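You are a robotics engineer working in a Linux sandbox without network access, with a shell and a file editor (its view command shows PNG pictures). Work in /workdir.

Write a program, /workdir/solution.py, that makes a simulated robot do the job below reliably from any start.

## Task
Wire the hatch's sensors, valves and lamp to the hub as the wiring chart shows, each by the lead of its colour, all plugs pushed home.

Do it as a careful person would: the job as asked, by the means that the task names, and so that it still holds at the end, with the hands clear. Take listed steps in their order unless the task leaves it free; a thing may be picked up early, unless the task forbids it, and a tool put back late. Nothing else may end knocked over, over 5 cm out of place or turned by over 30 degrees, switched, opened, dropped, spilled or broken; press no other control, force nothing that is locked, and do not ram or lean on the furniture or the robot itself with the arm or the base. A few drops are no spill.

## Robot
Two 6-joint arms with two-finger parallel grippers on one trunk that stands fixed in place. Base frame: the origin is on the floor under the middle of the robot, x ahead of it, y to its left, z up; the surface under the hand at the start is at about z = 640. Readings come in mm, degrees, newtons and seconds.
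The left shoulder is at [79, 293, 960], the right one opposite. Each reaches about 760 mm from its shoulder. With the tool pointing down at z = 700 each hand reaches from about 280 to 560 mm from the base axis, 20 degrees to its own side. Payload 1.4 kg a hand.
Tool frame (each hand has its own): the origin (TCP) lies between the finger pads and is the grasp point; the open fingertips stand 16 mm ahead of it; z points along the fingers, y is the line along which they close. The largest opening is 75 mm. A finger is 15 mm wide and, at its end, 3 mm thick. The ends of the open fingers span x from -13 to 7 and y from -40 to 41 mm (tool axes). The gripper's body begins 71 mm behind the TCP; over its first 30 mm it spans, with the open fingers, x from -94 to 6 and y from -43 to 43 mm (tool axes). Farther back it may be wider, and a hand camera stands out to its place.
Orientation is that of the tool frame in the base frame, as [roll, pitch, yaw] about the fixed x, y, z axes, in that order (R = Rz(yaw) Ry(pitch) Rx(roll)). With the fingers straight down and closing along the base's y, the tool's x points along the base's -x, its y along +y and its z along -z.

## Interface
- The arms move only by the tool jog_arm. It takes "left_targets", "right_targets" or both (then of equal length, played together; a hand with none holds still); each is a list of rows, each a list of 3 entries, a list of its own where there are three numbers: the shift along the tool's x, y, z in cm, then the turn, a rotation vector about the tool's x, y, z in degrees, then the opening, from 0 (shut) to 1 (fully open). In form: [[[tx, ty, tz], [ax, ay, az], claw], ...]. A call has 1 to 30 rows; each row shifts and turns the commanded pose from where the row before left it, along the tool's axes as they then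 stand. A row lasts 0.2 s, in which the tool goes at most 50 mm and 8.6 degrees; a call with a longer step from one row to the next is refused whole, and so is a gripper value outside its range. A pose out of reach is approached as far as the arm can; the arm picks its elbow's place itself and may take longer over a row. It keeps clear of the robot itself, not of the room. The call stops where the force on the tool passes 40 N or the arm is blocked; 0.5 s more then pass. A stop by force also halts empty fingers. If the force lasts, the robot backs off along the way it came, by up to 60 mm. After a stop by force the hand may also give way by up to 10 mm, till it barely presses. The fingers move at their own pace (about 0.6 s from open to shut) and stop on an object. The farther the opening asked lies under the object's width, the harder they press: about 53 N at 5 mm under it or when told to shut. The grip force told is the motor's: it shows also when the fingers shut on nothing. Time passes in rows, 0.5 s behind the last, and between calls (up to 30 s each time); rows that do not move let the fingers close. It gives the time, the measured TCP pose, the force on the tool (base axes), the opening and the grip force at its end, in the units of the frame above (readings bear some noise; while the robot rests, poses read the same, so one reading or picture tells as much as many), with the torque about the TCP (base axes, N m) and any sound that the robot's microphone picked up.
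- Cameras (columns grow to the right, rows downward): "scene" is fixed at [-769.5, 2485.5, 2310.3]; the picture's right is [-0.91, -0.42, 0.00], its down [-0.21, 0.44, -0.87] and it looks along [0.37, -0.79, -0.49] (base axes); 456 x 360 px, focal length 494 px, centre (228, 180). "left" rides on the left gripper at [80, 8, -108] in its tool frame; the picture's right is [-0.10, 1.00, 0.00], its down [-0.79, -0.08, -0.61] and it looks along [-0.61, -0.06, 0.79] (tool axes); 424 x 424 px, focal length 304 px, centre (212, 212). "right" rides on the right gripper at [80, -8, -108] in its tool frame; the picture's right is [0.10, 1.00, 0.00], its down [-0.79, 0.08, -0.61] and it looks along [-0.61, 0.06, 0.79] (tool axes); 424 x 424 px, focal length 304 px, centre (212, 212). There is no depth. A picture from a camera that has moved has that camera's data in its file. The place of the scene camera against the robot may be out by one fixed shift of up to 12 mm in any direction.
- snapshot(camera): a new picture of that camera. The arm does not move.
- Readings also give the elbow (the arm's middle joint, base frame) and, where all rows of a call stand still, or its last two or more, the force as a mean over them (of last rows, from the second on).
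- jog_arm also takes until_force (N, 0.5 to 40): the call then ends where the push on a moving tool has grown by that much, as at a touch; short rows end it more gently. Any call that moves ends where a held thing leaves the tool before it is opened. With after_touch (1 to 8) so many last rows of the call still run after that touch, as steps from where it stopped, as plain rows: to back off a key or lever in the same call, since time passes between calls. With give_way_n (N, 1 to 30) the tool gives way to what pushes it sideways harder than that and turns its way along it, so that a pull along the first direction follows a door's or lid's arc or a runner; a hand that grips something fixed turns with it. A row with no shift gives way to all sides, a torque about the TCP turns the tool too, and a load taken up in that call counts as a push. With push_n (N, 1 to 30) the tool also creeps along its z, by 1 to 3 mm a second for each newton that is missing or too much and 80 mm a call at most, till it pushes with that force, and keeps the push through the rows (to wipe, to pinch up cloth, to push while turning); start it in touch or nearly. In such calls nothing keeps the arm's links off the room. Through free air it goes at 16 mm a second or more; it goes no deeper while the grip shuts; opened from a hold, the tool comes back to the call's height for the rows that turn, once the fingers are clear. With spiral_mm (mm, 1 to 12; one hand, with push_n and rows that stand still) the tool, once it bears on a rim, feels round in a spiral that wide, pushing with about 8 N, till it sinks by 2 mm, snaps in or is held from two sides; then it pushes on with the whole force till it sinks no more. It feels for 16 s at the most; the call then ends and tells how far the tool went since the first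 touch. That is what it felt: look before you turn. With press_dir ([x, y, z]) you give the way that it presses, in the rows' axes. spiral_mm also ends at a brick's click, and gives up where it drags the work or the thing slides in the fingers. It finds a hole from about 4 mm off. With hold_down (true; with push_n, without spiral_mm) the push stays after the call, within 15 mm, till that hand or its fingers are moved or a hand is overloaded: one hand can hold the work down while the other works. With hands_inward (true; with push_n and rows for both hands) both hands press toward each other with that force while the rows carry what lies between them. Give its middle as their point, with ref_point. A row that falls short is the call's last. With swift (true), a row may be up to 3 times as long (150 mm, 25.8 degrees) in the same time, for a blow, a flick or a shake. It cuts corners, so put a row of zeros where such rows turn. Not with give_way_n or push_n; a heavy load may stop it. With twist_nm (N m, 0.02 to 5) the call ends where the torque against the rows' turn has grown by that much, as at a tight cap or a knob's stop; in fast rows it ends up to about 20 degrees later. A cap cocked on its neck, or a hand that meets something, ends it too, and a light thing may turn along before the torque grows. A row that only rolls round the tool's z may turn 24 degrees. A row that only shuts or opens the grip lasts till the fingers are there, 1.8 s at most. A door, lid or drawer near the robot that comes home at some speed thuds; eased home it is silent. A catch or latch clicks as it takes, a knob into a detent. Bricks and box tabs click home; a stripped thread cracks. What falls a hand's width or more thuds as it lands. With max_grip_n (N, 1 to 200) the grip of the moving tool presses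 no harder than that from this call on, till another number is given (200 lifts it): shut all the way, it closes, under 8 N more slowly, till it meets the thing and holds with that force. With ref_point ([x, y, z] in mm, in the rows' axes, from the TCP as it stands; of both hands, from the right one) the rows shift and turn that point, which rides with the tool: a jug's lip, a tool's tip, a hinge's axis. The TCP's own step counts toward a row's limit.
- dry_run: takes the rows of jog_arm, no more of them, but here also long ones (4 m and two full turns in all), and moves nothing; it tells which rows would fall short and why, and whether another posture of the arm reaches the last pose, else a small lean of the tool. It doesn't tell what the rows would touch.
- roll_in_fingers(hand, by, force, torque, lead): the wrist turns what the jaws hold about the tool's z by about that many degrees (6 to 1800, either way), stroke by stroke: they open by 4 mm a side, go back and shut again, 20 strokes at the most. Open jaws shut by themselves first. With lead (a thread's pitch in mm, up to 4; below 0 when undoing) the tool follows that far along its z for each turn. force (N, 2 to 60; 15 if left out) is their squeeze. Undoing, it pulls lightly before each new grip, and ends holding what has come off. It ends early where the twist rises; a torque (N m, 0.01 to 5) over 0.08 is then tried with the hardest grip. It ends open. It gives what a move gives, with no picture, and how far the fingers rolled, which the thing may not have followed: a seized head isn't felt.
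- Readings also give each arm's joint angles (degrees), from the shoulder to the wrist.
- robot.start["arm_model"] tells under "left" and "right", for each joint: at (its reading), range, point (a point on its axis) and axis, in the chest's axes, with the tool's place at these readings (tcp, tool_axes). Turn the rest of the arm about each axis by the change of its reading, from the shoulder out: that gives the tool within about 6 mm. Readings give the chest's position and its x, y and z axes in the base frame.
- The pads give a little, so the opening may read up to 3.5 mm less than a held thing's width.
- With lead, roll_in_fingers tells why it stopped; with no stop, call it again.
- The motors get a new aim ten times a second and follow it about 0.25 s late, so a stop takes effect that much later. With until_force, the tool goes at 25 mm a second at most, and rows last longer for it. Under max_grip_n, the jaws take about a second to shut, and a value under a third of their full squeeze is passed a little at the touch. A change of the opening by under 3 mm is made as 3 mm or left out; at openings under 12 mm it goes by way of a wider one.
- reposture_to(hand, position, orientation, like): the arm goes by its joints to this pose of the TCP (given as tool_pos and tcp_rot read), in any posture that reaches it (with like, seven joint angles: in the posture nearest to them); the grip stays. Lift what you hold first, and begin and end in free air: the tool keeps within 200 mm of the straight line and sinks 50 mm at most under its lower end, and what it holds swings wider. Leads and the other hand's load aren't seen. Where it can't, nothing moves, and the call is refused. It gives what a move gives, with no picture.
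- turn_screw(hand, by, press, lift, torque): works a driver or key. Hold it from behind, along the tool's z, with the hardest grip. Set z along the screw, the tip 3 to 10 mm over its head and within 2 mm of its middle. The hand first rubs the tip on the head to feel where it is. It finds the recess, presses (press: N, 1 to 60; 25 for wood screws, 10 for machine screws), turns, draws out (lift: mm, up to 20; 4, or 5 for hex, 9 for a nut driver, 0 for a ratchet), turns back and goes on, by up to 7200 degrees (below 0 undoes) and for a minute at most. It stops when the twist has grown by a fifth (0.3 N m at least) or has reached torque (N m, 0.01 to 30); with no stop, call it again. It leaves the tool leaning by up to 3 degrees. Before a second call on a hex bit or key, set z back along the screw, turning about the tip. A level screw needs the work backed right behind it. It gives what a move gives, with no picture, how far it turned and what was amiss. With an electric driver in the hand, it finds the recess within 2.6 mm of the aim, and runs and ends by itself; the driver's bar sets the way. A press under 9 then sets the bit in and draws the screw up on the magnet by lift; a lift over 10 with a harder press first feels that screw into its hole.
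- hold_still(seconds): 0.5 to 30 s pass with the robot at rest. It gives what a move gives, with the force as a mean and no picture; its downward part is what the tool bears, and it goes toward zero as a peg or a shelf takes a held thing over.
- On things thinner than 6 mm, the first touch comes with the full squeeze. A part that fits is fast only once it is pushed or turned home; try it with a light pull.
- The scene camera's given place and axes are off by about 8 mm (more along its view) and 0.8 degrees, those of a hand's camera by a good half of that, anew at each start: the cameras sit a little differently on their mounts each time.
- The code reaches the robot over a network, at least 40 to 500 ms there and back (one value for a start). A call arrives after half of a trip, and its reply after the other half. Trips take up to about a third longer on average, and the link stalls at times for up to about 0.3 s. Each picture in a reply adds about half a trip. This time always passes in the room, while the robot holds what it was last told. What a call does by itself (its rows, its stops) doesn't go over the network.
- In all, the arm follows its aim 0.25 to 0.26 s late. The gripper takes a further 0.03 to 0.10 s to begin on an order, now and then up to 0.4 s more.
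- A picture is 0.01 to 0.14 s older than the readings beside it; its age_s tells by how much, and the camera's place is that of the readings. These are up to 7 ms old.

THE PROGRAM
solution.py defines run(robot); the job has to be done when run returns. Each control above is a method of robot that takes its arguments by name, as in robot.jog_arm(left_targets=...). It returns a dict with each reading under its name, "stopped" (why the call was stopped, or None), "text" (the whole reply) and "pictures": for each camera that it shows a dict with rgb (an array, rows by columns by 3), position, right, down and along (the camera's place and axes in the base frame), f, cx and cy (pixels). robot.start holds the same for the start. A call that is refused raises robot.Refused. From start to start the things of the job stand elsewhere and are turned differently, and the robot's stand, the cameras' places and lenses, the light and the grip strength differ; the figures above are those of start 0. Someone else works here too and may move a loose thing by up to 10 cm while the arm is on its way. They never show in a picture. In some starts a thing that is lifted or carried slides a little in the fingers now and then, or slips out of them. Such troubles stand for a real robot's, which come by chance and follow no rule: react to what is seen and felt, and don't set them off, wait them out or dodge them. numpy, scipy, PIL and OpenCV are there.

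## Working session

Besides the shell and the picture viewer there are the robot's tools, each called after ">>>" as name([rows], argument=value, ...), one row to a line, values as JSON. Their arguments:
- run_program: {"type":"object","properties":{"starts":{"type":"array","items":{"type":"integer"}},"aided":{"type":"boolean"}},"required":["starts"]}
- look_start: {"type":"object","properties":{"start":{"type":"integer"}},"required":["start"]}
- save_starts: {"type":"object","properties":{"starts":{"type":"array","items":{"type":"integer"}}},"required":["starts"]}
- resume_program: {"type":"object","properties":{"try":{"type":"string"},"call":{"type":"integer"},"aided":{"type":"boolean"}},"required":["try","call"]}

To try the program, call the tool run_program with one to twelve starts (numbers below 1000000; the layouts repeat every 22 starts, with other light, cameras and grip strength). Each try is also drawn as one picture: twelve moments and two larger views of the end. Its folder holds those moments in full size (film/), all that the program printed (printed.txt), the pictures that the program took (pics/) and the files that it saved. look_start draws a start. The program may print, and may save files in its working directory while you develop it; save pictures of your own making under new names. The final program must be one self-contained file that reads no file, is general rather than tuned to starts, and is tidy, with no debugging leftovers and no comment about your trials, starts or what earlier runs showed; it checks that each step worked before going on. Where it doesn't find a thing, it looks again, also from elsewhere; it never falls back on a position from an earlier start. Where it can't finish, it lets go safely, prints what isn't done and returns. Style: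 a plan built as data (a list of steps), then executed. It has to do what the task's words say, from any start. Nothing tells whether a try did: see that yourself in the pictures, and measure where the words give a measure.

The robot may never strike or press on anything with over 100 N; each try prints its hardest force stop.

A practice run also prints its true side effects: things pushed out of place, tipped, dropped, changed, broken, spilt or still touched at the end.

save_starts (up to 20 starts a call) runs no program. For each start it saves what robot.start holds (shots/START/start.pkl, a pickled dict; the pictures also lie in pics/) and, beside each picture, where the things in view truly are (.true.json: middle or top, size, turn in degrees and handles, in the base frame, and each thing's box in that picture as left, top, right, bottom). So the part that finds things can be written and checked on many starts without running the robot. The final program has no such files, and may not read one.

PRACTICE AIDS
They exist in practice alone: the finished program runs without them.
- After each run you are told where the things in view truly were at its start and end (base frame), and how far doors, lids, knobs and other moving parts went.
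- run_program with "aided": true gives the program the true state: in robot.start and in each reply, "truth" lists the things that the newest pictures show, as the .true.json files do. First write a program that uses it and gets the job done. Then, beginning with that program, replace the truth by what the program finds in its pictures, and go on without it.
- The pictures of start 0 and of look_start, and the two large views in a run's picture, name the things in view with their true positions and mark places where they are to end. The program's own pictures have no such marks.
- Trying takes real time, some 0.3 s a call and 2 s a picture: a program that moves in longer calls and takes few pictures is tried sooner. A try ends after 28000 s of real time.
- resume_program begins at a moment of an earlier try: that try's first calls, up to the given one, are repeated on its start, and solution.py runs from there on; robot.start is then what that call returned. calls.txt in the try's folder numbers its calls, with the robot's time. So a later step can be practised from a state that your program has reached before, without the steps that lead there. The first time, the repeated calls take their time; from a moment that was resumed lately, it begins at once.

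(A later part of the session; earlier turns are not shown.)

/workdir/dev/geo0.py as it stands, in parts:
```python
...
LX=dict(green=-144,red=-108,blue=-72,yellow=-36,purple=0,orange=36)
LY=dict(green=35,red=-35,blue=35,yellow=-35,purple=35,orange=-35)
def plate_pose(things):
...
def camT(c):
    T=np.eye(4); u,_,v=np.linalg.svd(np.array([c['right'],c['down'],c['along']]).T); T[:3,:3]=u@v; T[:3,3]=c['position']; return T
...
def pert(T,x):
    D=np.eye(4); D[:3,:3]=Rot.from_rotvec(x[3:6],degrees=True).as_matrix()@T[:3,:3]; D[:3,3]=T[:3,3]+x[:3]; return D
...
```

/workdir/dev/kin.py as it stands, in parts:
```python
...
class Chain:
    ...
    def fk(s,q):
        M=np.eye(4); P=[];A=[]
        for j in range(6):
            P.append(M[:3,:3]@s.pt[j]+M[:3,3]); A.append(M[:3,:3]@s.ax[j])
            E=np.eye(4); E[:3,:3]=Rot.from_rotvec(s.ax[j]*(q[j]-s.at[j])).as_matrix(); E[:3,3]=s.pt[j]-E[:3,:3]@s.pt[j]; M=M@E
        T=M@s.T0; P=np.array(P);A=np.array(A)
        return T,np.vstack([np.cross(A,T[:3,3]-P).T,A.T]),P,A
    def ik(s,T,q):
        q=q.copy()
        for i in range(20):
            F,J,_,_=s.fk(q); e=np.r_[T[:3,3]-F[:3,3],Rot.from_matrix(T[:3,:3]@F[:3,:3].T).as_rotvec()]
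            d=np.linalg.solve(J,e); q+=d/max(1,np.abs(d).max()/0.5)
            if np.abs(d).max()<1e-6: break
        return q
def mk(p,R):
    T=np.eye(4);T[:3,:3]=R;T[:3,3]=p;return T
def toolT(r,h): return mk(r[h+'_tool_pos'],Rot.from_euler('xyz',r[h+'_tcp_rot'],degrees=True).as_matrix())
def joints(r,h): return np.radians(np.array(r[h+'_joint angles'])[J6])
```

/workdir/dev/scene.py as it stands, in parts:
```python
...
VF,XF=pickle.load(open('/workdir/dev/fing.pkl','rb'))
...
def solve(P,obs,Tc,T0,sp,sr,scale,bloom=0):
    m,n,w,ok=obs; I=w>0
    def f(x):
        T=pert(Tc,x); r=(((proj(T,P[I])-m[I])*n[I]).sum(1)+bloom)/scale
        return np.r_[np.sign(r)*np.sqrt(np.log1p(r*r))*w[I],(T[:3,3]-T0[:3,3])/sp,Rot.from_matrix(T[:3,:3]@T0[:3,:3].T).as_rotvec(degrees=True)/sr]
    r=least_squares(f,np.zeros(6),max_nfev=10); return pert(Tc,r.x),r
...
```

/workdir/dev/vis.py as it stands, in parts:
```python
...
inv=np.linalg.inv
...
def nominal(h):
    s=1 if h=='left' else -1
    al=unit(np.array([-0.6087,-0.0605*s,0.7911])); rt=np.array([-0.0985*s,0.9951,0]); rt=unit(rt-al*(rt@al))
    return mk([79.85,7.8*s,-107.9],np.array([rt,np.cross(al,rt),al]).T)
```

```bash
cd /workdir && cat > dev/kerr2.py <<'E'
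from scene import *
g,D=pickle.load(open('dev/scene2.pkl','rb'))
np.set_printoptions(precision=2,suppress=True,linewidth=200,floatmode='fixed',sign=' ')
def torques(P,A,T):
    com=[(P[1]+P[2])/2,(P[2]+P[3])/2,(P[3]+P[4])/2,P[5],P[5]+T[:3,2]*50]; m=[1.3,1.0,.45,.35,.6]; first=[1,2,3,4,5]
    return np.array([sum(mm*np.cross(c-P[j],[0,0,-9.81e-3])@A[j] for c,mm,f in zip(com,m,first) if f>=j) for j in range(6)])
I4=np.eye(4)
for s in(1,8,11,12):
  for h in('left','right'):
    S=[d for d in D if d['s']==s and d['h']==h]; C=Chain(S[0]['start']['arm_model'][h],np.array(S[0]['start']['chest position']))
    Tm=pert(nominal(h),XF[s,h])
    for d in S:
        d['T'][:3,3]/=1.0036
        d['q']=joints(d['last'],h); F,J,P,A=C.fk(d['q']); d['F']=F; d['tau']=torques(P,A,F)
    def err(x,d):
        dq=np.radians(x[:6]+x[6:12]*d['tau']); Tt=C.fk(d['q']+dq)[0]@inv(d['F'])@d['Tp']@d['Tr']@inv(nominal(h))
        T=inv(d['Tp'])@Tt@pert(I4,x[12:18])@Tm; return np.r_[d['T'][:3,3]-T[:3,3],Rot.from_matrix(d['T'][:3,:3]@T[:3,:3].T).as_rotvec(degrees=True)],(d['T']@inv(Tm))[:3,3]-(T@inv(Tm))[:3,3]
    for ko,ks in((1e-3,1e-3),(.5,1e-3),(.5,.3)):
        r=least_squares(lambda x:np.concatenate([err(x,d)[0]/[1,1,1,.3,.3,.3] for d in S[:14]]+[x[:6]/ko,x[6:12]/ks,x[12:15]/5,x[15:]/5]),np.zeros(18))
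        E=np.array([np.r_[err(r.x,d)[1],err(r.x,d)[0][3:]] for d in S])
        print(s,h,r.x[:6],r.x[7:11],r.x[12:],'rms',np.sqrt((E[:14]**2).mean(0)))
E
python3 dev/kerr2.py
```

```text
1 left [-0.00  0.00  0.00  0.00  0.00 -0.00] [ 0.00  0.00  0.00 -0.00] [ 3.52 13.05  9.96 -2.03  7.27 -0.75] rms [ 7.52  6.93  6.35  3.70  2.73  0.59]
1 left [-2.73  4.58 -5.66  7.71 -0.37  0.01] [-0.00 -0.00  0.00 -0.00] [-3.01 -3.78 -1.80  0.43  2.08  1.13] rms [ 1.78  3.77  2.64  0.84  0.55  0.22]
1 left [-2.76  4.35 -4.56  7.80 -0.43  0.01] [ 0.01 -0.38  0.48 -0.45] [-1.70 -3.65 -0.33  0.36  2.16  1.16] rms [ 1.81  3.86  2.72  0.89  0.52  0.23]
1 right [-0.00 -0.00 -0.00 -0.00 -0.00  0.00] [-0.00 -0.00  0.00  0.00] [-0.03  0.42  1.02 -1.08  0.41  2.31] rms [ 1.25  1.19  0.61  0.31  0.30  0.22]
1 right [-0.54 -0.28  0.37 -0.56 -0.29  0.03] [ 0.00  0.00  0.00  0.00] [ 1.28  2.21  1.29 -0.90  0.69  1.74] rms [ 0.44  0.70  0.47  0.20  0.22  0.21]
1 right [-0.50 -0.38  0.12 -0.55 -0.36  0.03] [ 0.01  0.08  0.27  0.08] [ 0.81  1.81  1.59 -0.84  0.57  1.78] rms [ 0.38  0.76  0.47  0.20  0.18  0.21]
8 left [-0.00 -0.00 -0.00 -0.00 -0.00  0.00] [-0.00 -0.00 -0.00  0.00] [ 0.48 -1.43  1.35  0.74  0.12 -1.43] rms [ 0.62  0.88  1.09  0.58  0.40  0.20]
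8 left [-0.18 -0.47  0.85 -1.40 -0.14  0.02] [ 0.00  0.00  0.00  0.00] [ 2.05 -1.55  1.69  0.37  0.85 -1.13] rms [ 0.49  0.62  0.46  0.11  0.14  0.17]
8 left [-0.14 -0.54  0.51 -1.39 -0.21  0.02] [ 0.01  0.11  0.22  0.13] [ 1.41 -1.21  1.88  0.32  0.71 -1.17] rms [ 0.44  0.65  0.47  0.13  0.14  0.17]
8 right [-0.00  0.00 -0.00  0.00  0.00  0.00] [ 0.00 -0.00  0.00 -0.00] [-0.05  1.21  3.00  0.17  1.26  2.51] rms [ 1.60  1.37  1.12  0.62  0.48  0.24]
8 right [-0.02  0.81 -1.12  1.04  0.79  0.05] [ 0.00 -0.00  0.00 -0.00] [ 0.66  2.76  1.07 -0.64  0.94  2.51] rms [ 0.51  1.00  0.55  0.20  0.23  0.19]
8 right [-0.01  0.48 -0.88  1.11  0.72  0.05] [ 0.02 -0.10  0.37 -0.10] [ 0.92  2.49  1.95 -0.57  0.90  2.52] rms [ 0.43  1.05  0.59  0.21  0.15  0.19]
11 left [ 0.00 -0.00 -0.00 -0.00 -0.00 -0.00] [-0.00 -0.00 -0.00  0.00] [-1.00 -3.45 -6.92  1.87 -4.53  0.27] rms [ 2.28  2.53  5.97  2.99  2.27  0.41]
11 left [ 0.66 -3.94  5.83 -7.29 -0.07 -0.01] [ 0.00  0.00 -0.00  0.00] [ 3.79  0.99  1.13  0.45 -0.24  0.08] rms [ 2.74  2.21  2.23  0.64  0.48  0.18]
11 left [ 0.84 -3.20  3.25 -7.58 -0.16 -0.03] [-0.07  0.84 -0.22  0.66] [ 0.87  2.34  0.04  0.27 -0.49 -0.07] rms [ 1.91  2.41  2.12  0.67  0.58  0.18]
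11 right [-0.00 -0.00  0.00 -0.00  0.00  0.00] [-0.00  0.00  0.00  0.00] [ 1.72  0.70 -2.13 -0.72 -0.19  3.04] rms [ 1.13  1.06  1.43  0.52  0.50  0.15]
11 right [-0.15 -0.85  1.42 -1.52  0.31  0.05] [ 0.00  0.00  0.00  0.00] [ 2.59  2.32 -0.97 -0.65  0.62  2.74] rms [ 0.57  0.52  0.67  0.15  0.22  0.17]
11 right [-0.07 -0.70  0.64 -1.58  0.18  0.04] [-0.03  0.24  0.35  0.10] [ 1.46  1.68 -0.50 -0.53  0.42  2.81] rms [ 0.42  0.65  0.72  0.15  0.20  0.16]
12 left [-0.00  0.00  0.00  0.00  0.00  0.00] [ 0.00  0.00  0.00 -0.00] [ 0.13  6.67  7.79 -2.11  2.25  1.21] rms [ 4.89  3.37  2.65  1.61  1.15  0.39]
12 left [-0.83  1.96 -2.30  2.79  1.36  0.05] [-0.00 -0.00  0.00 -0.00] [-0.25 -2.41  1.10  0.12  1.15  1.63] rms [ 1.10  2.21  1.41  0.40  0.29  0.24]
12 left [-0.83  1.85 -1.22  2.95  1.28  0.04] [ 0.02 -0.37  0.63 -0.23] [ 0.44 -2.01  1.89  0.08  1.07  1.59] rms [ 0.89  1.98  1.32  0.42  0.26  0.24]
12 right [-0.00 -0.00 -0.00 -0.00 -0.00  0.00] [-0.00 -0.00 -0.00  0.00] [-0.76  0.67 -0.77 -1.09 -0.75  1.05] rms [ 0.70  1.42  1.49  0.97  0.69  0.16]
12 right [-0.35 -1.02  1.38 -1.97 -0.76  0.02] [ 0.00  0.00  0.00  0.00] [ 1.87  0.60  1.21 -0.42  0.51  0.67] rms [ 0.94  0.94  0.70  0.17  0.22  0.15]
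12 right [-0.30 -1.04  0.69 -2.04 -0.81  0.01] [-0.00  0.22  0.13  0.22] [ 1.18 -0.01  1.18 -0.34  0.41  0.72] rms [ 0.61  1.03  0.67  0.18  0.20  0.15]
```

```bash
cd /workdir && cat > dev/kerr3.py <<'E'
from scene import *
g,D=pickle.load(open('dev/scene2.pkl','rb'))
np.set_printoptions(precision=2,suppress=True,linewidth=220,floatmode='fixed',sign=' ')
def torques(P,A,T):
    com=[(P[1]+P[2])/2,(P[2]+P[3])/2,(P[3]+P[4])/2,P[5],P[5]+T[:3,2]*50]; m=[1.3,1.0,.45,.35,.6]; first=[1,2,3,4,5]
    return np.array([sum(mm*np.cross(c-P[j],[0,0,-9.81e-3])@A[j] for c,mm,f in zip(com,m,first) if f>=j) for j in range(6)])
Z=np.zeros((3,3));I3=np.eye(3)
ALL={}
for s in(1,8,11,12):
  for h in('left','right'):
    S=[d for d in D if d['s']==s and d['h']==h][:14]; C=Chain(S[0]['start']['arm_model'][h],np.array(S[0]['start']['chest position']))
    Tm=pert(nominal(h),XF[s,h]); B=[];Y=[]
    for d in S:
        d['T'][:3,3]/=1.0036
        q=joints(d['last'],h); F,J,P,A=C.fk(q); tau=torques(P,A,F)
        Tr=d['Tp']@d['Tr']@inv(nominal(h)); Tt=d['Tp']@d['T']@inv(Tm); R=Tr[:3,:3]
        Y.append(np.r_[Tt[:3,3]-Tr[:3,3],Rot.from_matrix(Tt[:3,:3]@R.T).as_rotvec(degrees=True)])
        J=J*np.r_[[np.pi/180]*3,1,1,1][:,None]
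        B.append(dict(off=J*5,rot=J*np.r_[0,0,0,1,1,1][:,None]*5,base=np.vstack([I3,Z])*20,tool=np.block([[R*3,Z],[Z,R*.7]]),sag=J*tau*.5,gain=J*(q-C.at)*3,tl=np.block([[R*15],[Z]])))
    ALL[s,h]=B,np.array(Y)
    if h=='left' and s in(1,11):
        for d,y in zip(S,Y): print(np.degrees(joints(d['last'],h)).round(),y)
for names in(['off','tool'],['off','tool','rot'],['off','tool','base'],['off','tool','gain'],['off','tool','base','sag']):
    print(names);R_=[]
    for k,(B,Y) in ALL.items():
        w=1/np.array([.7,.7,.7,.2,.2,.2]); A=np.vstack([np.hstack([b[n] for n in names])*w[:,None] for b in B]); y=(Y*w).ravel()
        x=np.linalg.solve(A.T@A+np.eye(A.shape[1]),A.T@y); e=(y-A@x).reshape(-1,6)/w; R_.append(e)
        if names[-1]=='base' or names[-1]=='rot': print('  ',k,np.sqrt((e**2).mean(0)),x[:6]*5,x[6:9]*3,x[9:12]*.7,x[12:]*(20 if names[-1]=='base' else 5))
    print(np.sqrt((np.vstack(R_)**2).mean(0)))
E
python3 dev/kerr3.py
```

```text
[ 24.00  32.00  94.00  54.00  90.00  23.00] [ 2.69 16.37 -2.35  2.34  8.20  1.61]
[  27.00   28.00  124.00   10.00   90.00    1.00] [  1.17  20.74 -12.91   2.98   8.72   1.57]
[ 27.00  33.00 123.00  -6.00  88.00  -4.00] [  2.02  19.71 -18.45   2.96   8.66   1.10]
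[ 19.00  37.00 124.00 -10.00  98.00  14.00] [ -0.41  14.00 -16.90   1.47   8.95   0.96]
[  8.00  42.00 119.00 -11.00  94.00   6.00] [ -2.49   9.23 -16.39   0.08   9.14   1.36]
[ 14.00  38.00 114.00  15.00  83.00 -26.00] [-2.73 13.21 -9.02  1.37  9.03  1.70]
[  22.00   38.00  112.00   17.00  106.00   53.00] [  0.47  17.53 -10.15   1.80   8.39   1.53]
[  24.00   52.00   95.00   38.00  114.00  102.00] [ 2.43 18.17 -5.35  1.82  7.45  1.68]
[  25.00   30.00  138.00   18.00  114.00  103.00] [ 2.49 14.97 -4.35  1.72  7.44  1.91]
[ 25.00  50.00 107.00  -5.00 102.00  20.00] [  1.42  19.23 -18.07   2.39   8.74   0.94]
[ 24.00  48.00  85.00  46.00  90.00  21.00] [ 2.00 16.75 -1.02  2.50  8.34  1.66]
[ 24.00  48.00  85.00  46.00  90.00  21.00] [ 2.00 17.21 -1.12  2.45  8.44  1.75]
[ 17.00  48.00 113.00 -10.00  97.00  13.00] [ -0.78  14.59 -16.94   1.15   9.04   1.29]
[ 17.00  48.00 113.00 -10.00  97.00  13.00] [ -1.25  13.01 -16.49   1.23   9.18   1.10]
[ 14.00  34.00  90.00  55.00  90.00  14.00] [-1.88 -5.24 -2.85 -2.18 -5.98 -0.85]
[ 15.00  29.00 121.00  11.00  87.00 -10.00] [-1.46 -5.22  7.41 -1.52 -5.74 -0.77]
[ 15.00  34.00 121.00  -4.00  83.00 -13.00] [-2.80 -5.29 12.92 -1.31 -5.86 -0.86]
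[  7.00  39.00 120.00  -8.00  93.00   5.00] [-2.73 -3.05 13.70 -0.88 -5.70 -1.00]
[ -2.00  46.00 112.00  -8.00  89.00  -2.00] [-2.93  0.47 13.60  0.30 -5.73 -0.67]
[  4.00  42.00 107.00  19.00  82.00 -35.00] [-0.76 -0.78  5.33 -0.05 -5.96 -0.70]
[  11.00   40.00  110.00   15.00  104.00   43.00] [-1.42 -4.23  7.17 -2.02 -5.96 -1.01]
[  13.00   52.00   94.00   35.00  114.00   92.00] [-1.49 -6.31  4.11 -2.58 -6.32 -1.00]
[  10.00   31.00  137.00   13.00  115.00   90.00] [ 0.21 -6.06  3.59 -2.12 -6.65 -1.00]
[ 12.00  18.00 149.00 -10.00  99.00  20.00] [-1.41 -5.01  9.71 -1.70 -5.91 -1.06]
[ 15.00  51.00 104.00  -5.00  98.00  13.00] [-3.37 -4.15 13.60 -1.78 -5.62 -0.94]
[ 14.00  50.00  82.00  47.00  91.00  13.00] [-2.66 -6.64 -1.03 -1.97 -5.75 -1.00]
[ 14.00  50.00  82.00  47.00  90.00  13.00] [-2.50 -6.73 -1.28 -1.92 -5.74 -1.00]
[  7.00  50.00 108.00  -7.00  93.00   6.00] [-2.74 -3.50 13.65 -0.87 -5.72 -1.00]
['off', 'tool']
[ 1.50  1.89  1.42  0.22  0.21  0.19]
['off', 'tool', 'rot']
   (1, 'left') [ 1.81  3.20  2.48  0.10  0.19  0.15] [-1.21  3.83 -5.13  7.08  3.08  1.82] [-0.13 -1.32  0.15] [ 0.21  0.74 -0.00] [ 0.25  0.83  0.83  0.83 -3.86 -1.01]
   (1, 'right') [ 0.42  0.64  0.46  0.11  0.21  0.20] [-0.32 -0.24  0.42 -0.77  0.22  1.99] [ 1.49  0.69  0.96] [-0.50  0.66  0.03] [ 0.74  0.03  0.03  0.03 -0.63  0.64]
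   (8, 'left') [ 0.36  0.63  0.43  0.07  0.13  0.17] [ 0.08 -0.28  0.78 -1.45  0.37  1.12] [ 1.73 -0.50  0.90] [ 0.22  0.96 -0.01] [-0.11 -0.08 -0.08 -0.08 -0.58  0.13]
   (8, 'right') [ 0.45  0.91  0.57  0.13  0.22  0.18] [ 0.17  0.83 -1.11  0.83  1.22  2.35] [ 1.22  0.84  0.84] [-0.59  0.75  0.01] [ 0.26  0.14  0.14  0.14 -0.38  0.64]
   (11, 'left') [ 2.85  1.92  2.22  0.07  0.12  0.13] [ 0.12 -3.33  5.35 -6.57 -1.24 -0.72] [ 1.72 -0.20 -1.39] [ 0.32  0.91  0.00] [ 0.09 -0.76 -0.76 -0.76  1.17  0.09]
   (11, 'right') [ 0.50  0.52  0.58  0.10  0.19  0.17] [ 0.12 -0.81  1.54 -1.75  0.96  2.25] [ 2.46  0.60 -1.46] [-0.38  0.77  0.02] [ 0.22 -0.06 -0.06 -0.06 -0.71  0.93]
   (12, 'left') [ 0.92  1.77  1.63  0.11  0.18  0.22] [-0.43  1.27 -1.47  1.80  2.39  0.75] [ 1.57 -1.08  2.95] [ 0.18  0.63  0.03] [ 0.43  0.55  0.55  0.55 -1.07 -1.41]
   (12, 'right') [ 0.86  0.94  0.63  0.08  0.17  0.15] [-0.63 -0.68  1.11 -1.74 -1.34  0.78] [ 1.13  0.25 -0.00] [-0.31  0.79 -0.01] [ 0.36 -0.22 -0.22 -0.22  0.51 -0.02]
[ 1.32  1.58  1.39  0.10  0.18  0.17]
['off', 'tool', 'base']
   (1, 'left') [ 0.51  0.68  0.68  0.10  0.19  0.15] [-0.97 -0.11  1.23  7.08 -0.77  0.80] [ 1.24 -0.93 -1.47] [ 0.20  0.81 -0.00] [35.68 -0.24 -4.45]
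   (1, 'right') [ 0.33  0.64  0.43  0.13  0.21  0.20] [ 0.04 -0.02  0.41 -0.89 -0.39  2.24] [ 1.51  0.48  0.65] [-0.63  0.68  0.05] [ 1.09 -3.88  0.93]
   (8, 'left') [ 0.36  0.60  0.27  0.07  0.13  0.17] [ 0.04  0.09  0.23 -1.53 -0.20  1.32] [ 1.40 -0.65  0.49] [ 0.21  0.97 -0.01] [-2.55  2.55  0.02]
   (8, 'right') [ 0.36  0.74  0.50  0.13  0.22  0.18] [ 0.25  0.15 -0.37  1.15  0.85  2.79] [ 0.84  0.36 -0.55] [-0.65  0.77  0.03] [ 4.70 -0.28 -2.89]
   (11, 'left') [ 0.65  0.83  0.45  0.08  0.12  0.13] [ 0.02 -0.27  0.73 -7.30 -0.05 -0.77] [ 1.56 -0.47  1.27] [ 0.40  0.92  0.03] [-26.50   0.59   5.84]
   (11, 'right') [ 0.31  0.52  0.42  0.10  0.19  0.17] [ 0.19 -0.24  0.95 -1.92  0.26  3.01] [ 2.39  0.28 -1.34] [-0.43  0.80  0.05] [-1.90 -3.61  1.75]
   (12, 'left') [ 0.46  0.68  0.62  0.11  0.18  0.22] [ 0.04  0.18  0.19  2.85  1.34 -0.59] [ 1.46 -1.28  0.81] [ 0.18  0.66  0.06] [13.95 -0.44 -3.19]
   (12, 'right') [ 0.37  0.67  0.34  0.09  0.17  0.15] [-0.48  0.18 -0.42 -1.75 -0.83  0.55] [ 0.73  0.34 -0.22] [-0.38  0.81 -0.01] [-8.29  0.67 -0.16]
[ 0.43  0.68  0.48  0.10  0.18  0.17]
['off', 'tool', 'gain']
[ 0.61  1.14  0.70  0.23  0.24  0.22]
['off', 'tool', 'base', 'sag']
[ 0.36  0.64  0.46  0.10  0.11  0.17]
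```

```bash
cd /workdir && cat > dev/reach.py <<'E'
from vis import *
DOWN=np.diag([-1.,1,-1])
def ori(yaw,tilt): return Rot.from_euler('z',yaw,degrees=True).as_matrix()@Rot.from_euler('y',-tilt,degrees=True).as_matrix()@DOWN
SY=[285,220,155,85,51,17,-17,-51,-85,-155,-220,-285]
for s in (3,5,9,12,17,18,19):
    d=pickle.load(open(f'shots/{s}/start.pkl','rb')); Tp,_=plate_pose(json.load(open(f'shots/{s}/pics/000_left.true.json'))['things'])
    for h in('left','right'):
        C=Chain(d['arm_model'][h],np.array(d['chest position']))
        def f(p,yaw):
            T=Tp@mk(p,ori(yaw,30)); q=C.ik(T,np.radians([20,40,110,0,90,0.])); ok=np.linalg.norm(C.fk(q)[0]-T)<.1 and np.all(q>C.rng[:,0]) and np.all(q<C.rng[:,1])
            return ('%3d'%np.degrees(q[2])+('/%4d'%np.degrees(q[5]) if yaw else '')) if ok else '  -'+('     ' if yaw else '')
        print('%2d'%s,h[0],'sock',' '.join(f([88,y,42],0) for y in SY),'| L',' '.join(f([LX[c],LY[c]+237,16],90) for c in('orange','purple','red','green')),'| R',' '.join(f([LX[c],LY[c]-237,16],-90) for c in('orange','purple','red','green')))
E
python3 dev/reach.py
```

```text
 3 l sock  87  74  55   -   -   -   -   -   -   -   -   - | L   -        -        -        -      | R   -        -        -        -     
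 3 r sock   -  61  81  95 100 105 108 110 112 112 109 102 | L  79/ -49  72/ -40 115/ -36 105/ -26 | R 102/  72 114/  83 140/  63 151/  79
 5 l sock  80  66  43   -   -   -   -   -   -   -   -   - | L   -        -        -        -      | R   -        -        -        -     
 5 r sock   -  40  66  82  88  92  96  98 100 100  97  90 | L  62/ -52  56/ -43 107/ -40  98/ -30 | R  89/  74 102/  84 131/  67 141/  81
 9 l sock 106 108 107 103  99  94  89  82  73  48   -   - | L  96/  98 110/  86 135/ 102 148/  83 | R   -       64/ -40  71/ -26 100/ -27
 9 r sock   -   -   -   -   -   -   -  33  51  72  84  92 | L   -        -        -        -      | R  66/ 113   -        -        -     
12 l sock  92  84  71  49  28   -   -   -   -   -   -   - | L   -       79/ 116   -        -      | R   -        -        -        -     
12 r sock   -   -  31  64  73  80  86  90  94  98  99  96 | L  26/ -45   -       89/ -34  75/ -26 | R  89/  85  98/  97 132/  83 137/ 101
17 l sock 125 128 126 121 117 112 107 100  92  72  41   - | L 116/ 100 129/  86 150/ 108 163/  82 | R  43/ -32  83/ -34  83/ -19 109/ -19
17 r sock   -   -   -   -  37  58  72  83  92 107 118 125 | L   -        -        -        -      | R   -        -        -        -     
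18 l sock  99  95  86  72  63  51  30   -   -   -   -   - | L  67/ 117  92/ 109   -        -      | R   -        -        -       37/ -22
18 r sock   -   -   -  23  47  60  69  76  82  90  93  94 | L   -        -       66/ -31  42/ -25 | R  81/  94  87/ 105 125/  96 127/ 113
19 l sock 102 109 112 111 109 107 103  99  94  79  59   - | L 103/  85 112/  71 142/  82 148/  60 | R  56/ -43  88/ -46  98/ -30 121/ -31
19 r sock   -   -   -   -   -   -   -   -  32  66  83  95 | L   -        -        -        -      | R   -        -        -        -     
```

```bash
cd /workdir && cat > dev/stiff.py <<'E'
from vis import *
for s in (1,8,11,12):
  Tp,L=pickle.load(open(f'runs/003_start{s}/log.pkl','rb'))
  for h in('left','right'):
    C=Chain(L[0]['arm_model'][h],np.array(L[0]['chest position'])); A=[];B=[];Ms=[]
    for r in L[1:]:
        if 'cmd' not in r:
            if h in r['pictures']:
                M=inv(toolT(last,h))@camT(r['pictures'][h]); Ms.append(np.r_[M[:3,3],Rot.from_matrix(M[:3,:3]).as_euler('xyz',degrees=True)])
            continue
        last=r
        q=joints(r,h); qm=C.ik(toolT(r,h),q); qc=C.ik(mk(*r['cmd'][h]),q); J=C.fk(qm)[1]
        A.append(qm-qc); B.append(J.T@np.r_[np.array(r.get(h+'_mean force',r[h+'_ft_force']))/1000,r[h+'_moment']])
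    A=np.array(A);B=np.array(B)
    print(s,h,'K',np.array([np.polyfit(A[:,j],B[:,j],1)[0] for j in range(6)]).round(),'corr',np.array([np.corrcoef(A[:,j],B[:,j])[0,1] for j in range(6)]),'tau sd',B.std(0),'lag mean',np.degrees(A.mean(0)))
    print('      ',np.median(Ms,0),np.std(Ms,0))
print(nominal('left')[:3,3],Rot.from_matrix(nominal('left')[:3,:3]).as_euler('xyz',degrees=True))
E
python3 dev/stiff.py
```

```text
1 left K [ -4.  53.  27. -14.   1.   5.] corr [-0.05  0.62  0.2  -0.25  0.07  0.7 ] tau sd [0.13 0.35 0.5  0.34 0.07 0.05] lag mean [-0.03 -0.15  0.09  0.07 -0.08 -0.04]
       [  79.87    8.04 -108.33  -37.73   -0.05   95.64] [0.22 0.22 0.16 0.04 0.05 0.04]
1 right K [ 19.  60.  41. -12.   1.   4.] corr [ 0.34  0.65  0.32 -0.37  0.11  0.78] tau sd [0.11 0.38 0.43 0.26 0.06 0.04] lag mean [-0.04 -0.15 -0.13  0.45 -0.22 -0.19]
       [  80.26   -7.53 -107.38  -37.76   -0.04   84.44] [0.31 0.34 0.41 0.09 0.05 0.12]
8 left K [ 8. 59. 69. -9. -2.  5.] corr [ 0.1   0.63  0.47 -0.26 -0.17  0.74] tau sd [0.13 0.35 0.47 0.29 0.06 0.05] lag mean [ 0.02 -0.05 -0.08  0.32 -0.07 -0.17]
       [  79.55    7.43 -108.2   -37.81   -0.01   95.56] [0.26 0.15 0.17 0.03 0.04 0.03]
8 right K [28. 42. 87. -2.  2.  6.] corr [ 0.36  0.62  0.44 -0.05  0.18  0.85] tau sd [0.14 0.31 0.49 0.3  0.08 0.06] lag mean [ 0.03 -0.08 -0.01  0.21 -0.15 -0.15]
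       [  80.19   -8.23 -107.51  -37.84    0.     84.36] [0.22 0.18 0.15 0.04 0.05 0.05]
11 left K [ 39.  54. 114. -10.  -1.   6.] corr [ 0.5   0.68  0.53 -0.22 -0.06  0.86] tau sd [0.13 0.31 0.53 0.35 0.06 0.05] lag mean [-0.01 -0.12  0.06  0.13 -0.01 -0.08]
       [  79.42    7.57 -108.13  -37.87   -0.02   95.6 ] [0.26 0.26 0.2  0.05 0.07 0.06]
11 right K [  2.  22. 105. -19.   3.   6.] corr [ 0.02  0.32  0.62 -0.35  0.27  0.74] tau sd [0.15 0.3  0.64 0.44 0.06 0.06] lag mean [-0.05 -0.1   0.08  0.11 -0.14 -0.07]
       [  78.21   -8.   -105.48  -37.83   -0.03   84.4 ] [0.26 0.23 0.16 0.07 0.07 0.07]
12 left K [  4.  11.  18. -20.   3.   5.] corr [ 0.06  0.2   0.1  -0.27  0.27  0.56] tau sd [0.17 0.25 0.81 0.59 0.08 0.08] lag mean [ 0.02 -0.06  0.12  0.03 -0.25  0.14]
       [  79.33    7.49 -108.31  -37.81    0.04   95.59] [0.23 0.21 0.21 0.04 0.05 0.03]
12 right K [  7.  43. -10.  -3.  -2.   5.] corr [ 0.16  0.61 -0.08 -0.07 -0.28  0.81] tau sd [0.13 0.35 0.55 0.35 0.05 0.06] lag mean [ 0.05 -0.05  0.13 -0.02  0.17 -0.05]
       [  79.98   -8.34 -107.33  -37.8     0.05   84.4 ] [0.34 0.29 0.2  0.07 0.04 0.08]
[  79.85    7.8  -107.9 ] [-37.71  -0.01  95.66]
```

```bash
mkdir -p /workdir/src && cd /workdir/src && cat > a_head.py <<'E'
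"""Wire the hatch's sensors, valves and lamp to the hub as the wiring chart shows.

All work is done in the plate frame: origin in the middle of the plate's top, x towards the row of
devices, y to the left, z up; millimetres and degrees. The arms' readings are too rough for the job,
so every picture is matched to a model of the plate, which tells where the hand truly is and
calibrates the arm. A plug's frame lies in the tip of its pin, with x pointing the way it goes in.
"""
import itertools
from collections import namedtuple

import cv2
import numpy as np
from numpy.linalg import inv, norm
from scipy.ndimage import gaussian_filter1d
from scipy.optimize import linear_sum_assignment
from scipy.spatial.transform import Rotation

# ---------------------------------------------------------------- what the parts are like

PLATE_HALF = np.array([168.8, 335.0])
PLATE_HEIGHT = 648.0
PLATE_COLOUR = (186, 167, 123)
FACE_X, BACK_X = 106.4, 158.6
SOCKET_Z, RING_OUTER, RING_INNER = 32.7, 9.7, 5.0
DEVICES = {"door sensor": 285.0, "rack sensor": 220.0, "gate sensor": 155.0,
           "bolt valve": -155.0, "gate valve": -220.0, "signal lamp": -285.0}
PORTS = {f"hub port {n}": 34.0 * (3.5 - n) for n in range(1, 7)}
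SOCKETS = {**DEVICES, **PORTS}
DEVICE_HALF, DEVICE_TOP, HUB_HALF, HUB_TOP = 24.4, 56.1, 107.3, 68.1

# Lengths along a plug, from the tip of its pin.
PIN_END, COLLAR_END, BODY_END, BOOT_END = 8.0, 17.1, 38.5, 50.0
PLUG_RADIUS, BOOT_RADII = 6.2, (3.6, 2.4)
LEAD_LENGTH = 450.0

# Colours as multiples of the plate's colour.
COLOURS = {"yellow": (1.21, 1.17, 0.40), "orange": (1.20, 0.71, 0.42), "red": (0.95, 0.36, 0.39),
           "purple": (0.73, 0.50, 1.23), "blue": (0.38, 0.60, 1.28), "green": (0.35, 0.79, 0.57)}

# A finger's outline in the tool frame, y counted from its pad: front edge, tip, back edge.
FINGER = np.array([[-46.89, 1.89, -32.94], [-9.11, -0.13, 12.14], [3.38, 0.35, 14.95],
                   [4.73, 2.67, 14.28], [5.10, 7.42, -13.17], [9.27, 21.60, -57.39]])
FULL_OPENING = 75.0


class Trouble(Exception):
    """A step did not work out."""


# ---------------------------------------------------------------- geometry

def unit(v):
    return v / np.maximum(norm(v, axis=-1, keepdims=True), 1e-9)


def twist(d):
    """The pose(s) for shift and rotation vector d = (x, y, z, rx, ry, rz)."""
    d = np.asarray(d, float)
    pose = np.zeros(d.shape[:-1] + (4, 4))
    turn = Rotation.from_rotvec(d[..., 3:].reshape(-1, 3), degrees=True).as_matrix()
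    pose[..., :3, :3] = turn.reshape(d.shape[:-1] + (3, 3))
    pose[..., :3, 3] = d[..., :3]
    pose[..., 3, 3] = 1
    return pose


def untwist(pose):
    turn = Rotation.from_matrix(pose[..., :3, :3].reshape(-1, 3, 3)).as_rotvec(degrees=True)
    return np.concatenate([pose[..., :3, 3], turn.reshape(pose.shape[:-2] + (3,))], axis=-1)


def frame(x=0.0, y=0.0, z=0.0, roll=0.0, pitch=0.0, yaw=0.0):
    pose = np.eye(4)
    pose[:3, :3] = Rotation.from_euler("xyz", [roll, pitch, yaw], degrees=True).as_matrix()
    pose[:3, 3] = x, y, z
    return pose


def frame_of_axes(position, axes):
    pose = frame(*position)
    pose[:3, :3] = Rotation.from_matrix(np.transpose(axes)).as_matrix()
    return pose


def hand_at(x, y, z, yaw=0.0, tilt=0.0):
    """A tool pose whose fingers point down, then are swung forward by tilt and round by yaw."""
    return frame(x, y, z, pitch=180 - tilt, yaw=yaw)


def carry(pose, points):
    """Points (n, 3) taken through one pose or a stack of poses."""
    return np.asarray(points) @ np.swapaxes(pose[..., :3, :3], -1, -2) + pose[..., None, :3, 3]


def heading(pose):
    return np.degrees(np.arctan2(-pose[0, 1], pose[1, 1]))


def spread(*sigmas):
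    return np.diag(np.square(sigmas).astype(float))


def socket_pose(name):
    """The pose of a plug that is home in this socket."""
    return frame(FACE_X + PIN_END, SOCKETS[name], SOCKET_Z)


E
cat > b_vision.py <<'E'
# ---------------------------------------------------------------- pictures and outlines

CHANNELS = {name: 2 * unit(np.subtract(colour, np.mean(colour))) for name, colour in COLOURS.items()}
CHANNELS["light"] = np.array([0.35, 0.55, 0.10])


class Picture:
    """A hand camera's picture, with colours scaled so that the plate is white."""

    def __init__(self, shot, plate_colour):
        self.rgb = np.asarray(shot["rgb"], np.float32) / np.float32(plate_colour)
        self.focal = shot["f"]
        self.centre = np.array([shot["cx"], shot["cy"]])
        self.size = np.array(self.rgb.shape[1::-1])
        self.free = np.ones(self.rgb.shape[:2], np.uint8)
        self.view = None

    def channel(self, name):
        return self.rgb @ np.float32(CHANNELS[name])

    def project(self, view, points):
        """Pixels of points; view takes them to the camera's frame."""
        seen = carry(view, points)
        return seen[..., :2] / np.maximum(seen[..., 2:], 1.0) * self.focal + self.centre

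    def rays(self, pixels):
        return unit(np.c_[(pixels - self.centre) / self.focal, np.ones(len(pixels))])

    def hide(self, view, points, margin=3):
        """Mark the convex hull of these points as covered."""
        hull = cv2.convexHull(self.project(view, points).clip(-5000, 5000).astype(np.int32))
        cv2.fillConvexPoly(self.free, hull, 0)
        cv2.polylines(self.free, [hull], True, 0, 2 * margin)

    def shows(self, pixels):
        cell = np.clip(pixels, 0, self.size - 1).astype(int)
        inside = np.all((pixels > 3) & (pixels < self.size - 3), axis=-1)
        return inside & (self.free[cell[..., 1], cell[..., 0]] > 0)


def sample(image, pixels):
    """Values of an image at a grid (rows, columns, 2) of pixels."""
    return cv2.remap(image, np.float32(pixels - 0.5), None, cv2.INTER_LINEAR, borderMode=cv2.BORDER_REPLICATE)


def peaks(image, least, apart, most):
    """Columns and rows of the highest local maxima."""
    rows, columns = np.nonzero((image >= cv2.dilate(image, np.ones((apart, apart)))) & (image > least))
    return np.c_[columns, rows][np.argsort(-image[rows, columns])[:most]]


class Outline:
    """Points on the edges of a thing, each with the edge's course and the side on which a channel falls."""

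    def __init__(self):
        self.points = self.courses = self.falls = np.zeros((0, 3))
        self.channels = np.zeros(0, str)

    def add(self, points, courses, falls, channel):
        self.points = np.r_[self.points, points]
        self.courses = np.r_[self.courses, np.broadcast_to(courses, points.shape)]
        self.falls = np.r_[self.falls, np.broadcast_to(falls, points.shape)]
        self.channels = np.r_[self.channels, [channel] * len(points)]

    def line(self, start, end, fall, count, channel="light"):
        self.add(np.linspace(start, end, 2 * count + 1)[1::2], unit(np.subtract(end, start)), fall, channel)

    def arc(self, centre, radius, spokes, falls, channel="light"):
        """Points of a circle round the x axis."""
        self.add(centre + radius * spokes, np.cross([1, 0, 0], spokes), falls, channel)

    def seen(self, picture, view):
        """Pixels of the points, and the edges' normals there."""
        pixels = picture.project(view, self.points)
        normals = unit(picture.project(view, self.points + 0.1 * self.courses) - pixels)[:, ::-1] * [1, -1]
        falls = picture.project(view, self.points + 0.1 * self.falls) - pixels
        return pixels, normals * np.sign((falls * normals).sum(1, keepdims=True))


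def spokes_at(angles):
    angles = np.radians(angles)
    return np.c_[np.zeros(len(angles)), np.cos(angles), np.sin(angles)]


def plate_outline(eye):
    outline = Outline()
    spokes = spokes_at(np.arange(0, 360, 22.5))
    for y in SOCKETS.values():
        outline.arc([FACE_X, y, SOCKET_Z], RING_OUTER, spokes, spokes)
        outline.arc([FACE_X, y, SOCKET_Z], RING_INNER, spokes[::2], -spokes[::2])
    dark_boxes = [(y, DEVICE_HALF, DEVICE_TOP) for name, y in DEVICES.items() if "sensor" in name]
    for y, half, top in dark_boxes + [(0, HUB_HALF, HUB_TOP)]:
        outline.line([FACE_X, y - half, 0], [FACE_X, y + half, 0], [0, 0, 1], round(half / 5))
        if eye[2] > top + 10:
            outline.line([BACK_X, y - half, top], [BACK_X, y + half, top], [0, 0, -1], round(half / 5))
        for side in (1, -1):
            edge = y + side * half
            if (eye[1] - edge) * side < 0:
                outline.line([FACE_X, edge, 0], [FACE_X, edge, top], [0, -side, 0], 6)
                outline.line([FACE_X, edge, top], [BACK_X, edge, top], [0, -side, 0], 4)
    for name, y in DEVICES.items():
        if "sensor" not in name:
            outline.line([FACE_X, y - DEVICE_HALF, 0], [FACE_X, y + DEVICE_HALF, 0], [0, 0, -1], 5, "blue")
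    near, half = -PLATE_HALF[0], PLATE_HALF[1]
    outline.line([near, -half, 0], [near, half, 0], [-1, 0, 0], 30, "red")
    for side in (1, -1):
        outline.line([near, side * half, 0], [FACE_X, side * half, 0], [0, side, 0], 20, "red")
    return outline


def finger_corners(corners, opening):
    return [(corners + [0, opening / 2, 0]) * [1, side, 1] for side in (1, -1)]


def fingers_outline(eye, opening):
    outline = Outline()
    for side, corners in zip((1, -1), finger_corners(FINGER, opening)):
        for start, end, count in zip(corners, corners[1:], (14, 6, 4, 10, 8)):
            outline.line(start, end, side * unit(np.cross(start - eye, end - start)), count)
    return outline


def plug_outline(eye, colour):
    outline = Outline()
    facing = np.degrees(np.arctan2(eye[2], eye[1]))
    back = np.array([-1.0, 0, 0])
    for start, end, radii, count in ((COLLAR_END + 1, BODY_END - 1, (PLUG_RADIUS, PLUG_RADIUS), 8),
                                     (BODY_END + 5, BOOT_END, (np.mean(BOOT_RADII) + 0.2, BOOT_RADII[1]), 3)):
        grazing = np.degrees(np.arccos(min(radii[0] / norm(eye[1:]), 1)))
        for spoke in spokes_at([facing - grazing, facing + grazing]):
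            outline.line(start * back + radii[0] * spoke, end * back + radii[1] * spoke, spoke, count, colour)
    outline.arc(COLLAR_END * back, PLUG_RADIUS, spokes_at(facing + np.linspace(-50, 50, 10)), -back, colour)
    shoulders = facing + 180 * (eye[0] < -BODY_END) + np.array([-72, -61, -50, -40, 40, 50, 61, 72])
    outline.arc(BODY_END * back, PLUG_RADIUS - 0.4, spokes_at(shoulders), back, colour)
    return outline


def plug_hull(pose):
    rim = PLUG_RADIUS * spokes_at(np.arange(0, 360, 30))
    return carry(pose, np.r_[rim - [PIN_END, 0, 0], rim - [BODY_END, 0, 0], rim / 2 - [BOOT_END, 0, 0]])


# ---------------------------------------------------------------- matching outlines to pictures

Match = namedtuple("Match", "step information share")
EDGE_NOISE = 0.8


def find_edges(picture, channels, pixels, normals, reach):
    """For each point: how far along its normal the edge lies, and how clear it is (0 to 1)."""
    along = np.arange(-reach - 2, reach + 2.01, 0.5)
    profiles = np.zeros((len(pixels), len(along)))
    for name in set(channels):
        image, chosen = picture.channel(name), channels == name
        for aside in (-1, 0, 1):
            middles = pixels[chosen] + aside * normals[chosen, ::-1] * [1, -1]
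            profiles[chosen] += sample(image, middles[:, None] + along[:, None] * normals[chosen, None]) / 3
    fall = -2 * gaussian_filter1d(profiles, 1.6, axis=1, order=1, mode="nearest")
    crest = (fall[:, 1:-1] >= fall[:, :-2]) & (fall[:, 1:-1] > fall[:, 2:]) & (np.abs(along[1:-1]) <= reach)
    score = crest * np.sqrt(fall[:, 1:-1].clip(0)) * np.exp(-0.5 * (along[1:-1] / reach) ** 2)
    best = score.argmax(1) + 1
    before, top, after = (fall[np.arange(len(best)), best + k] for k in (-1, 0, 1))
    offsets = along[best] + 0.25 * np.clip((before - after) / np.minimum(before - 2 * top + after, -1e-9), -1, 1)
    return offsets, (score.max(1) > 0) * np.clip((top - 0.015) / 0.04, 0, 1)


def rate_views(picture, outline, views, blur):
    """How well the outline fits the picture under each of many similar views."""
    pixels, normals = outline.seen(picture, views[0])
    near = np.all((pixels > -60) & (pixels < picture.size + 60), axis=1)
    scores = np.zeros(len(views))
    for name in set(outline.channels[near]):
        chosen = near & (outline.channels == name)
        slope = -blur * np.dstack(np.gradient(cv2.GaussianBlur(picture.channel(name), (0, 0), blur))[::-1])
        slope *= picture.free[..., None] / np.sqrt((slope ** 2).sum(2, keepdims=True) + 0.05 ** 2)
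        slope = np.pad(slope, ((1, 1), (1, 1), (0, 0)))
        cells = np.clip(picture.project(views, outline.points[chosen]) + 1, 0, picture.size + 1).astype(int)
        agreement = np.einsum("vpk,pk->vp", slope[cells[..., 1], cells[..., 0]], normals[chosen])
        scores += (agreement * np.abs(agreement)).sum(1)
    return scores


def match(picture, outline_from, view_for, doubt):
    """Find the step (six numbers, with covariance doubt) for which view_for(step) lays an outline on the picture.

    Also gives the information that the edges hold on the step, and the share of them that was found.
    """
    def outline_at(step):
        views = view_for(step + np.r_[np.zeros((1, 6)), 0.01 * np.eye(6)])
        outline = outline_from(inv(views[0])[:3, 3])
        pixels, normals = outline.seen(picture, views[0])
        slopes = ((picture.project(views[1:], outline.points) - pixels) * normals).sum(2).T / 0.01
        return outline, pixels, normals, slopes, picture.shows(pixels)

    step, prior = np.zeros(6), inv(doubt)
    outline, _, _, slopes, shown = outline_at(step)
    if shown.sum() < 6:
        return Match(step, np.zeros((6, 6)), 0.0)
    scatter = np.percentile(np.sqrt(((slopes[shown] @ doubt) * slopes[shown]).sum(1)), 80)
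    dice, parents, scale = np.random.default_rng(0), step[None], 1.3
    while scatter * scale > 1.5:
        count = int(np.clip(150 * scatter * scale, 400, 3000))
        trials = np.resize(parents, (count, 6)) + scale * dice.multivariate_normal(np.zeros(6), doubt, count)
        trials = np.r_[parents, trials]
        scores = rate_views(picture, outline, view_for(trials), np.clip(scatter * scale / 5, 1.2, 3.5))
        parents = trials[np.argsort(0.1 * ((trials @ prior) * trials).sum(1) - scores)[:8]]
        scale *= 0.4
    step = parents[0]
    for reach in (5, 3, 2, 2):
        outline, pixels, normals, slopes, shown = outline_at(step)
        offsets, clear = find_edges(picture, outline.channels, pixels, normals, reach)
        change = np.zeros(6)
        for _ in range(4):
            misfit = offsets - slopes @ change
            weights = shown * clear / (1 + (misfit / (0.3 * reach)) ** 2) / EDGE_NOISE ** 2
            information = (slopes.T * weights) @ slopes
            change = np.linalg.solve(information + prior, (slopes.T * weights) @ offsets - prior @ step)
        step = step + change
    return Match(step, information, (shown & (clear > 0.1) & (np.abs(misfit) < 1.2)).sum() / max(shown.sum(), 6))


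def find_rings(picture):
    """Pixels of things that look like a socket's ring, seen from above."""
    light = picture.channel("light")
    likeness = np.zeros_like(light)
    for radius, squash in itertools.product((5, 6, 7.2, 8.6, 10.4), (0.65, 0.85)):
        half = int(1.4 * radius)
        down, across = np.mgrid[-half:half + 1, -half:half + 1]
        distance = np.hypot(across, down / squash) / radius
        ring = cv2.GaussianBlur(np.float32(np.select([distance < 0.45, distance < 1], [0, 1], 0.35)), (0, 0), 0.9)
        found = cv2.matchTemplate(light, ring, cv2.TM_CCOEFF_NORMED)
        likeness = np.maximum(likeness, np.pad(found, half))
    return peaks(likeness * picture.free, 0.45, 11, 14) + 0.5


def find_plate(picture, camera):
    """The view of the plate, from pairs of rings and the camera's rough pose in the base frame; or None."""
    rays = picture.rays(find_rings(picture)) @ camera[:3, :3].T
    rays = rays[rays[:, 2] < -0.2]
    spots = rays * (PLATE_HEIGHT + SOCKET_Z - camera[2, 3]) / rays[:, 2:]
    row = sorted(SOCKETS.values())
    outline = plate_outline(np.array([-150.0, 0, 400]))
    guesses = []
    for (right, left), (right_y, left_y) in itertools.product(itertools.permutations(spots, 2), zip(row, row[1:])):
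        if abs((left - right)[0]) > 0.4 * (left - right)[1] or not 0.78 < norm(left - right) / (left_y - right_y) < 1.28:
            continue
        views = []
        for rise, pitch in itertools.product((0, -0.05, 0.05, -0.1, 0.1), (0, -3, 3, -6, 6, -9, 9)):
            between = left * (1 + rise * norm(left - right) / norm(left)) - right
            y_axis = unit(between)
            x_axis = unit(np.cross(y_axis, [0, 0, 1]))
            ring = frame_of_axes(camera[:3, 3] + right * (left_y - right_y) / norm(between),
                                 [x_axis, y_axis, np.cross(x_axis, y_axis)])
            views.append(inv(camera) @ ring @ frame(pitch=pitch) @ frame(-FACE_X, -right_y, -SOCKET_Z))
        guesses += views
    if not guesses:
        return None
    guesses = np.array(guesses)
    best_share, best_view = 0.6, None
    for view in guesses[np.argsort(-rate_views(picture, outline, guesses, 2.0))[:5]]:
        def view_for(step):
            return view @ frame(x=FACE_X) @ twist(step) @ frame(x=-FACE_X)
        found = match(picture, plate_outline, view_for, spread(4, 4, 4, 2, 3, 2))
        if found.share > best_share:
            best_share, best_view = found.share, view_for(found.step)
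    return best_view


E
cat > /workdir/dev/t1.py <<'E'
import pickle,json,sys,time
exec(open('/workdir/src/a_head.py').read()+open('/workdir/src/b_vision.py').read())
np.set_printoptions(precision=1,suppress=True,linewidth=200)
sys.path.insert(0,'/workdir/dev')
from vis import nominal
C=pickle.load(open('dev/cam0.pkl','rb'))
for s in range(20):
    d=pickle.load(open(f'shots/{s}/start.pkl','rb'))
    for h in('left','right'):
        t=time.time()
        c=d['pictures'][h]; p=Picture(c,PLATE_COLOUR); N=nominal(h)
        m=match(p,lambda e:fingers_outline(e,74.9),lambda s:inv(N@twist(s)),spread(2.5,2.5,7,.5,.5,.5)); N=N@twist(m.step)
        for cs in finger_corners(np.r_[FINGER,[[-70,0,-60],[9,22,-64]]],74.9): p.hide(inv(N),cs)
        p.hide(inv(N),[[9,90,-57],[9,-90,-57],[-30,-90,-110],[-30,90,-110]])
        v=find_plate(p,frame_of_axes(c['position'],[c['right'],c['down'],c['along']]))
        print(s,h,m.step,'%.2f'%m.share,None if v is None else untwist(v@C[s,h]),'%.1f'%(time.time()-t))
E
cd /workdir; python3 dev/t1.py
```

```text
0 left [ 0.99 -1.66  7.38 -0.33  0.23  0.17] 0.78 None 1.0
0 right [ 2.13 -0.88  4.14 -0.78 -0.05  0.11] 0.85 [-0.79  2.84 -3.7   0.09  0.09  0.53] 1.0
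1 left [ 3.69  0.92 11.76 -0.51  0.33  0.03] 0.85 None 0.7
1 right [-2.19 -3.87  6.03 -0.27 -0.68  0.68] 0.85 [ 0.22  2.07 -1.22  0.24  0.    0.02] 1.0
2 left [ 2.77  2.25 -8.64 -0.17  0.55 -0.13] 0.85 None 0.8
2 right [-0.96  0.44 -7.17 -0.61 -0.29 -0.02] 0.87 [ 3.72 -4.44  1.23 -0.51 -0.62 -0.02] 0.9
3 left [-1.02  2.06  1.63 -0.35  0.3   0.67] 0.96 None 0.7
3 right [ 2.09  1.14 -1.43 -0.55  0.18  0.04] 0.89 [ 1.2  -9.02 -4.58 -1.17 -0.08 -0.07] 1.0
4 left [  3.21   1.91 -11.73  -0.64   0.66   0.2 ] 0.86 None 0.8
4 right [ 0.37 -0.86  3.43 -0.43 -0.27 -0.09] 0.69 [ 2.58 -7.3  -4.37 -1.36 -0.36  0.25] 1.1
5 left [-3.8   2.69 -5.76 -0.28 -0.13 -0.04] 0.93 [185.33 -18.97  24.12  -1.22  -5.13  -0.33] 0.7
5 right [ 0.24  5.75  4.86 -0.76 -0.3  -0.06] 0.90 [ 1.74 -6.94 -4.06 -0.78 -0.15 -0.04] 1.0
6 left [ 3.18  0.2   5.63 -0.76  0.04  0.2 ] 0.89 None 0.8
6 right [-2.34  1.58 -2.24 -0.45 -0.57 -0.2 ] 0.95 [ -9.06 -17.65   5.58  -2.03   1.15  -0.35] 0.8
7 left [ 2.06  1.28  2.72 -0.24  0.27 -0.42] 0.87 None 0.7
7 right [ 0.52  0.45  3.56 -1.11 -0.27 -0.32] 0.92 [ 0.73  3.4  -3.18  0.42 -0.03  0.2 ] 1.0
8 left [ 0.8   2.85 12.45 -0.91 -0.06 -0.2 ] 0.78 None 0.8
8 right [-2.   -1.48 -6.01 -0.46 -0.34  0.31] 0.93 [164.91 -15.97  -6.29  -2.78  -4.    -0.22] 0.8
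9 left [ 5.07 -0.02 -4.88 -0.63  0.51  0.27] 0.69 None 0.8
9 right [-1.32 -4.93 -4.72 -0.03 -0.12  0.25] 0.92 [ 3.81  6.99 -0.54  1.02 -0.37  0.11] 1.0
10 left [-0.75  1.12 -2.71  0.14  0.18  0.15] 0.92 None 0.7
10 right [ 1.67  0.85  3.89 -0.79  0.18  0.25] 0.96 [ 2.52 -1.81 -3.47 -0.21 -0.24  0.05] 0.9
11 left [-1.12  1.7   3.8  -0.09  0.44 -0.29] 0.78 [ 0.37  6.16 -0.14  0.75 -0.06 -0.04] 1.1
11 right [  0.14   2.81 -11.49  -0.53  -0.32  -0.15] 0.92 [ 2.35  0.73 -1.36  0.14 -0.27 -0.04] 0.7
12 left [-4.69 -0.22 -6.84 -0.24 -0.06  0.46] 0.93 None 0.7
12 right [ 2.26  0.34  2.35 -0.62  0.03  0.09] 0.92 [-0.54  0.52 -2.63  0.11  0.14  0.19] 1.2
13 left [  1.74   5.77 -11.29  -0.68   0.64   0.8 ] 0.71 [-5.59 -4.59  2.7  -0.24  0.58  0.67] 0.6
13 right [-4.6   2.01  0.82 -0.38 -0.69 -0.42] 0.87 [ 8.27 -1.83 -1.17 -0.21 -1.   -0.45] 0.9
14 left [ 2.05  2.41 -4.61 -0.43  0.48 -0.06] 0.86 None 0.8
14 right [-2.8   2.48  8.09 -0.62 -0.25 -0.2 ] 0.83 [259.86   0.37  13.16  -3.27  -4.07  -1.21] 0.8
15 left [ 1.19  5.73  6.63 -0.76  0.16 -0.47] 0.95 None 0.8
15 right [-1.22  0.87  1.   -0.7  -0.41 -0.2 ] 0.90 [274.64  -8.93 -13.37  -3.63  -5.59  -1.07] 0.9
16 left [-0.29  1.78  5.96 -0.37  0.03  0.14] 0.89 [ 3.18 -1.25 -4.53 -0.3  -0.43 -0.11] 0.8
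16 right [ 1.98  2.1  -5.99 -0.92  0.01 -0.12] 0.79 [ 9.23 -3.66  0.76 -0.36 -1.16 -0.4 ] 0.9
17 left [ 0.71 -1.29  1.66 -0.49  0.16  0.07] 0.89 None 0.8
17 right [  1.67  -0.21 -11.75   0.23  -0.3   -0.36] 0.90 [-0.73  3.24 -0.34  0.42  0.11  0.01] 1.0
18 left [-1.93  2.64  2.04 -0.1   0.44  0.44] 0.96 None 0.8
18 right [ 3.27  4.55 -7.13 -0.01  0.33  0.41] 0.87 [  3.89 -11.34  -0.65  -1.35  -0.54  -0.42] 0.9
19 left [-0.72  2.78 -6.32 -0.56  0.3   0.22] 0.80 None 0.9
19 right [ 4.13  1.8   7.75 -0.53  0.32 -0.15] 0.98 [-6.79  0.44 -7.19 -0.21  0.7   1.  ] 0.7
```

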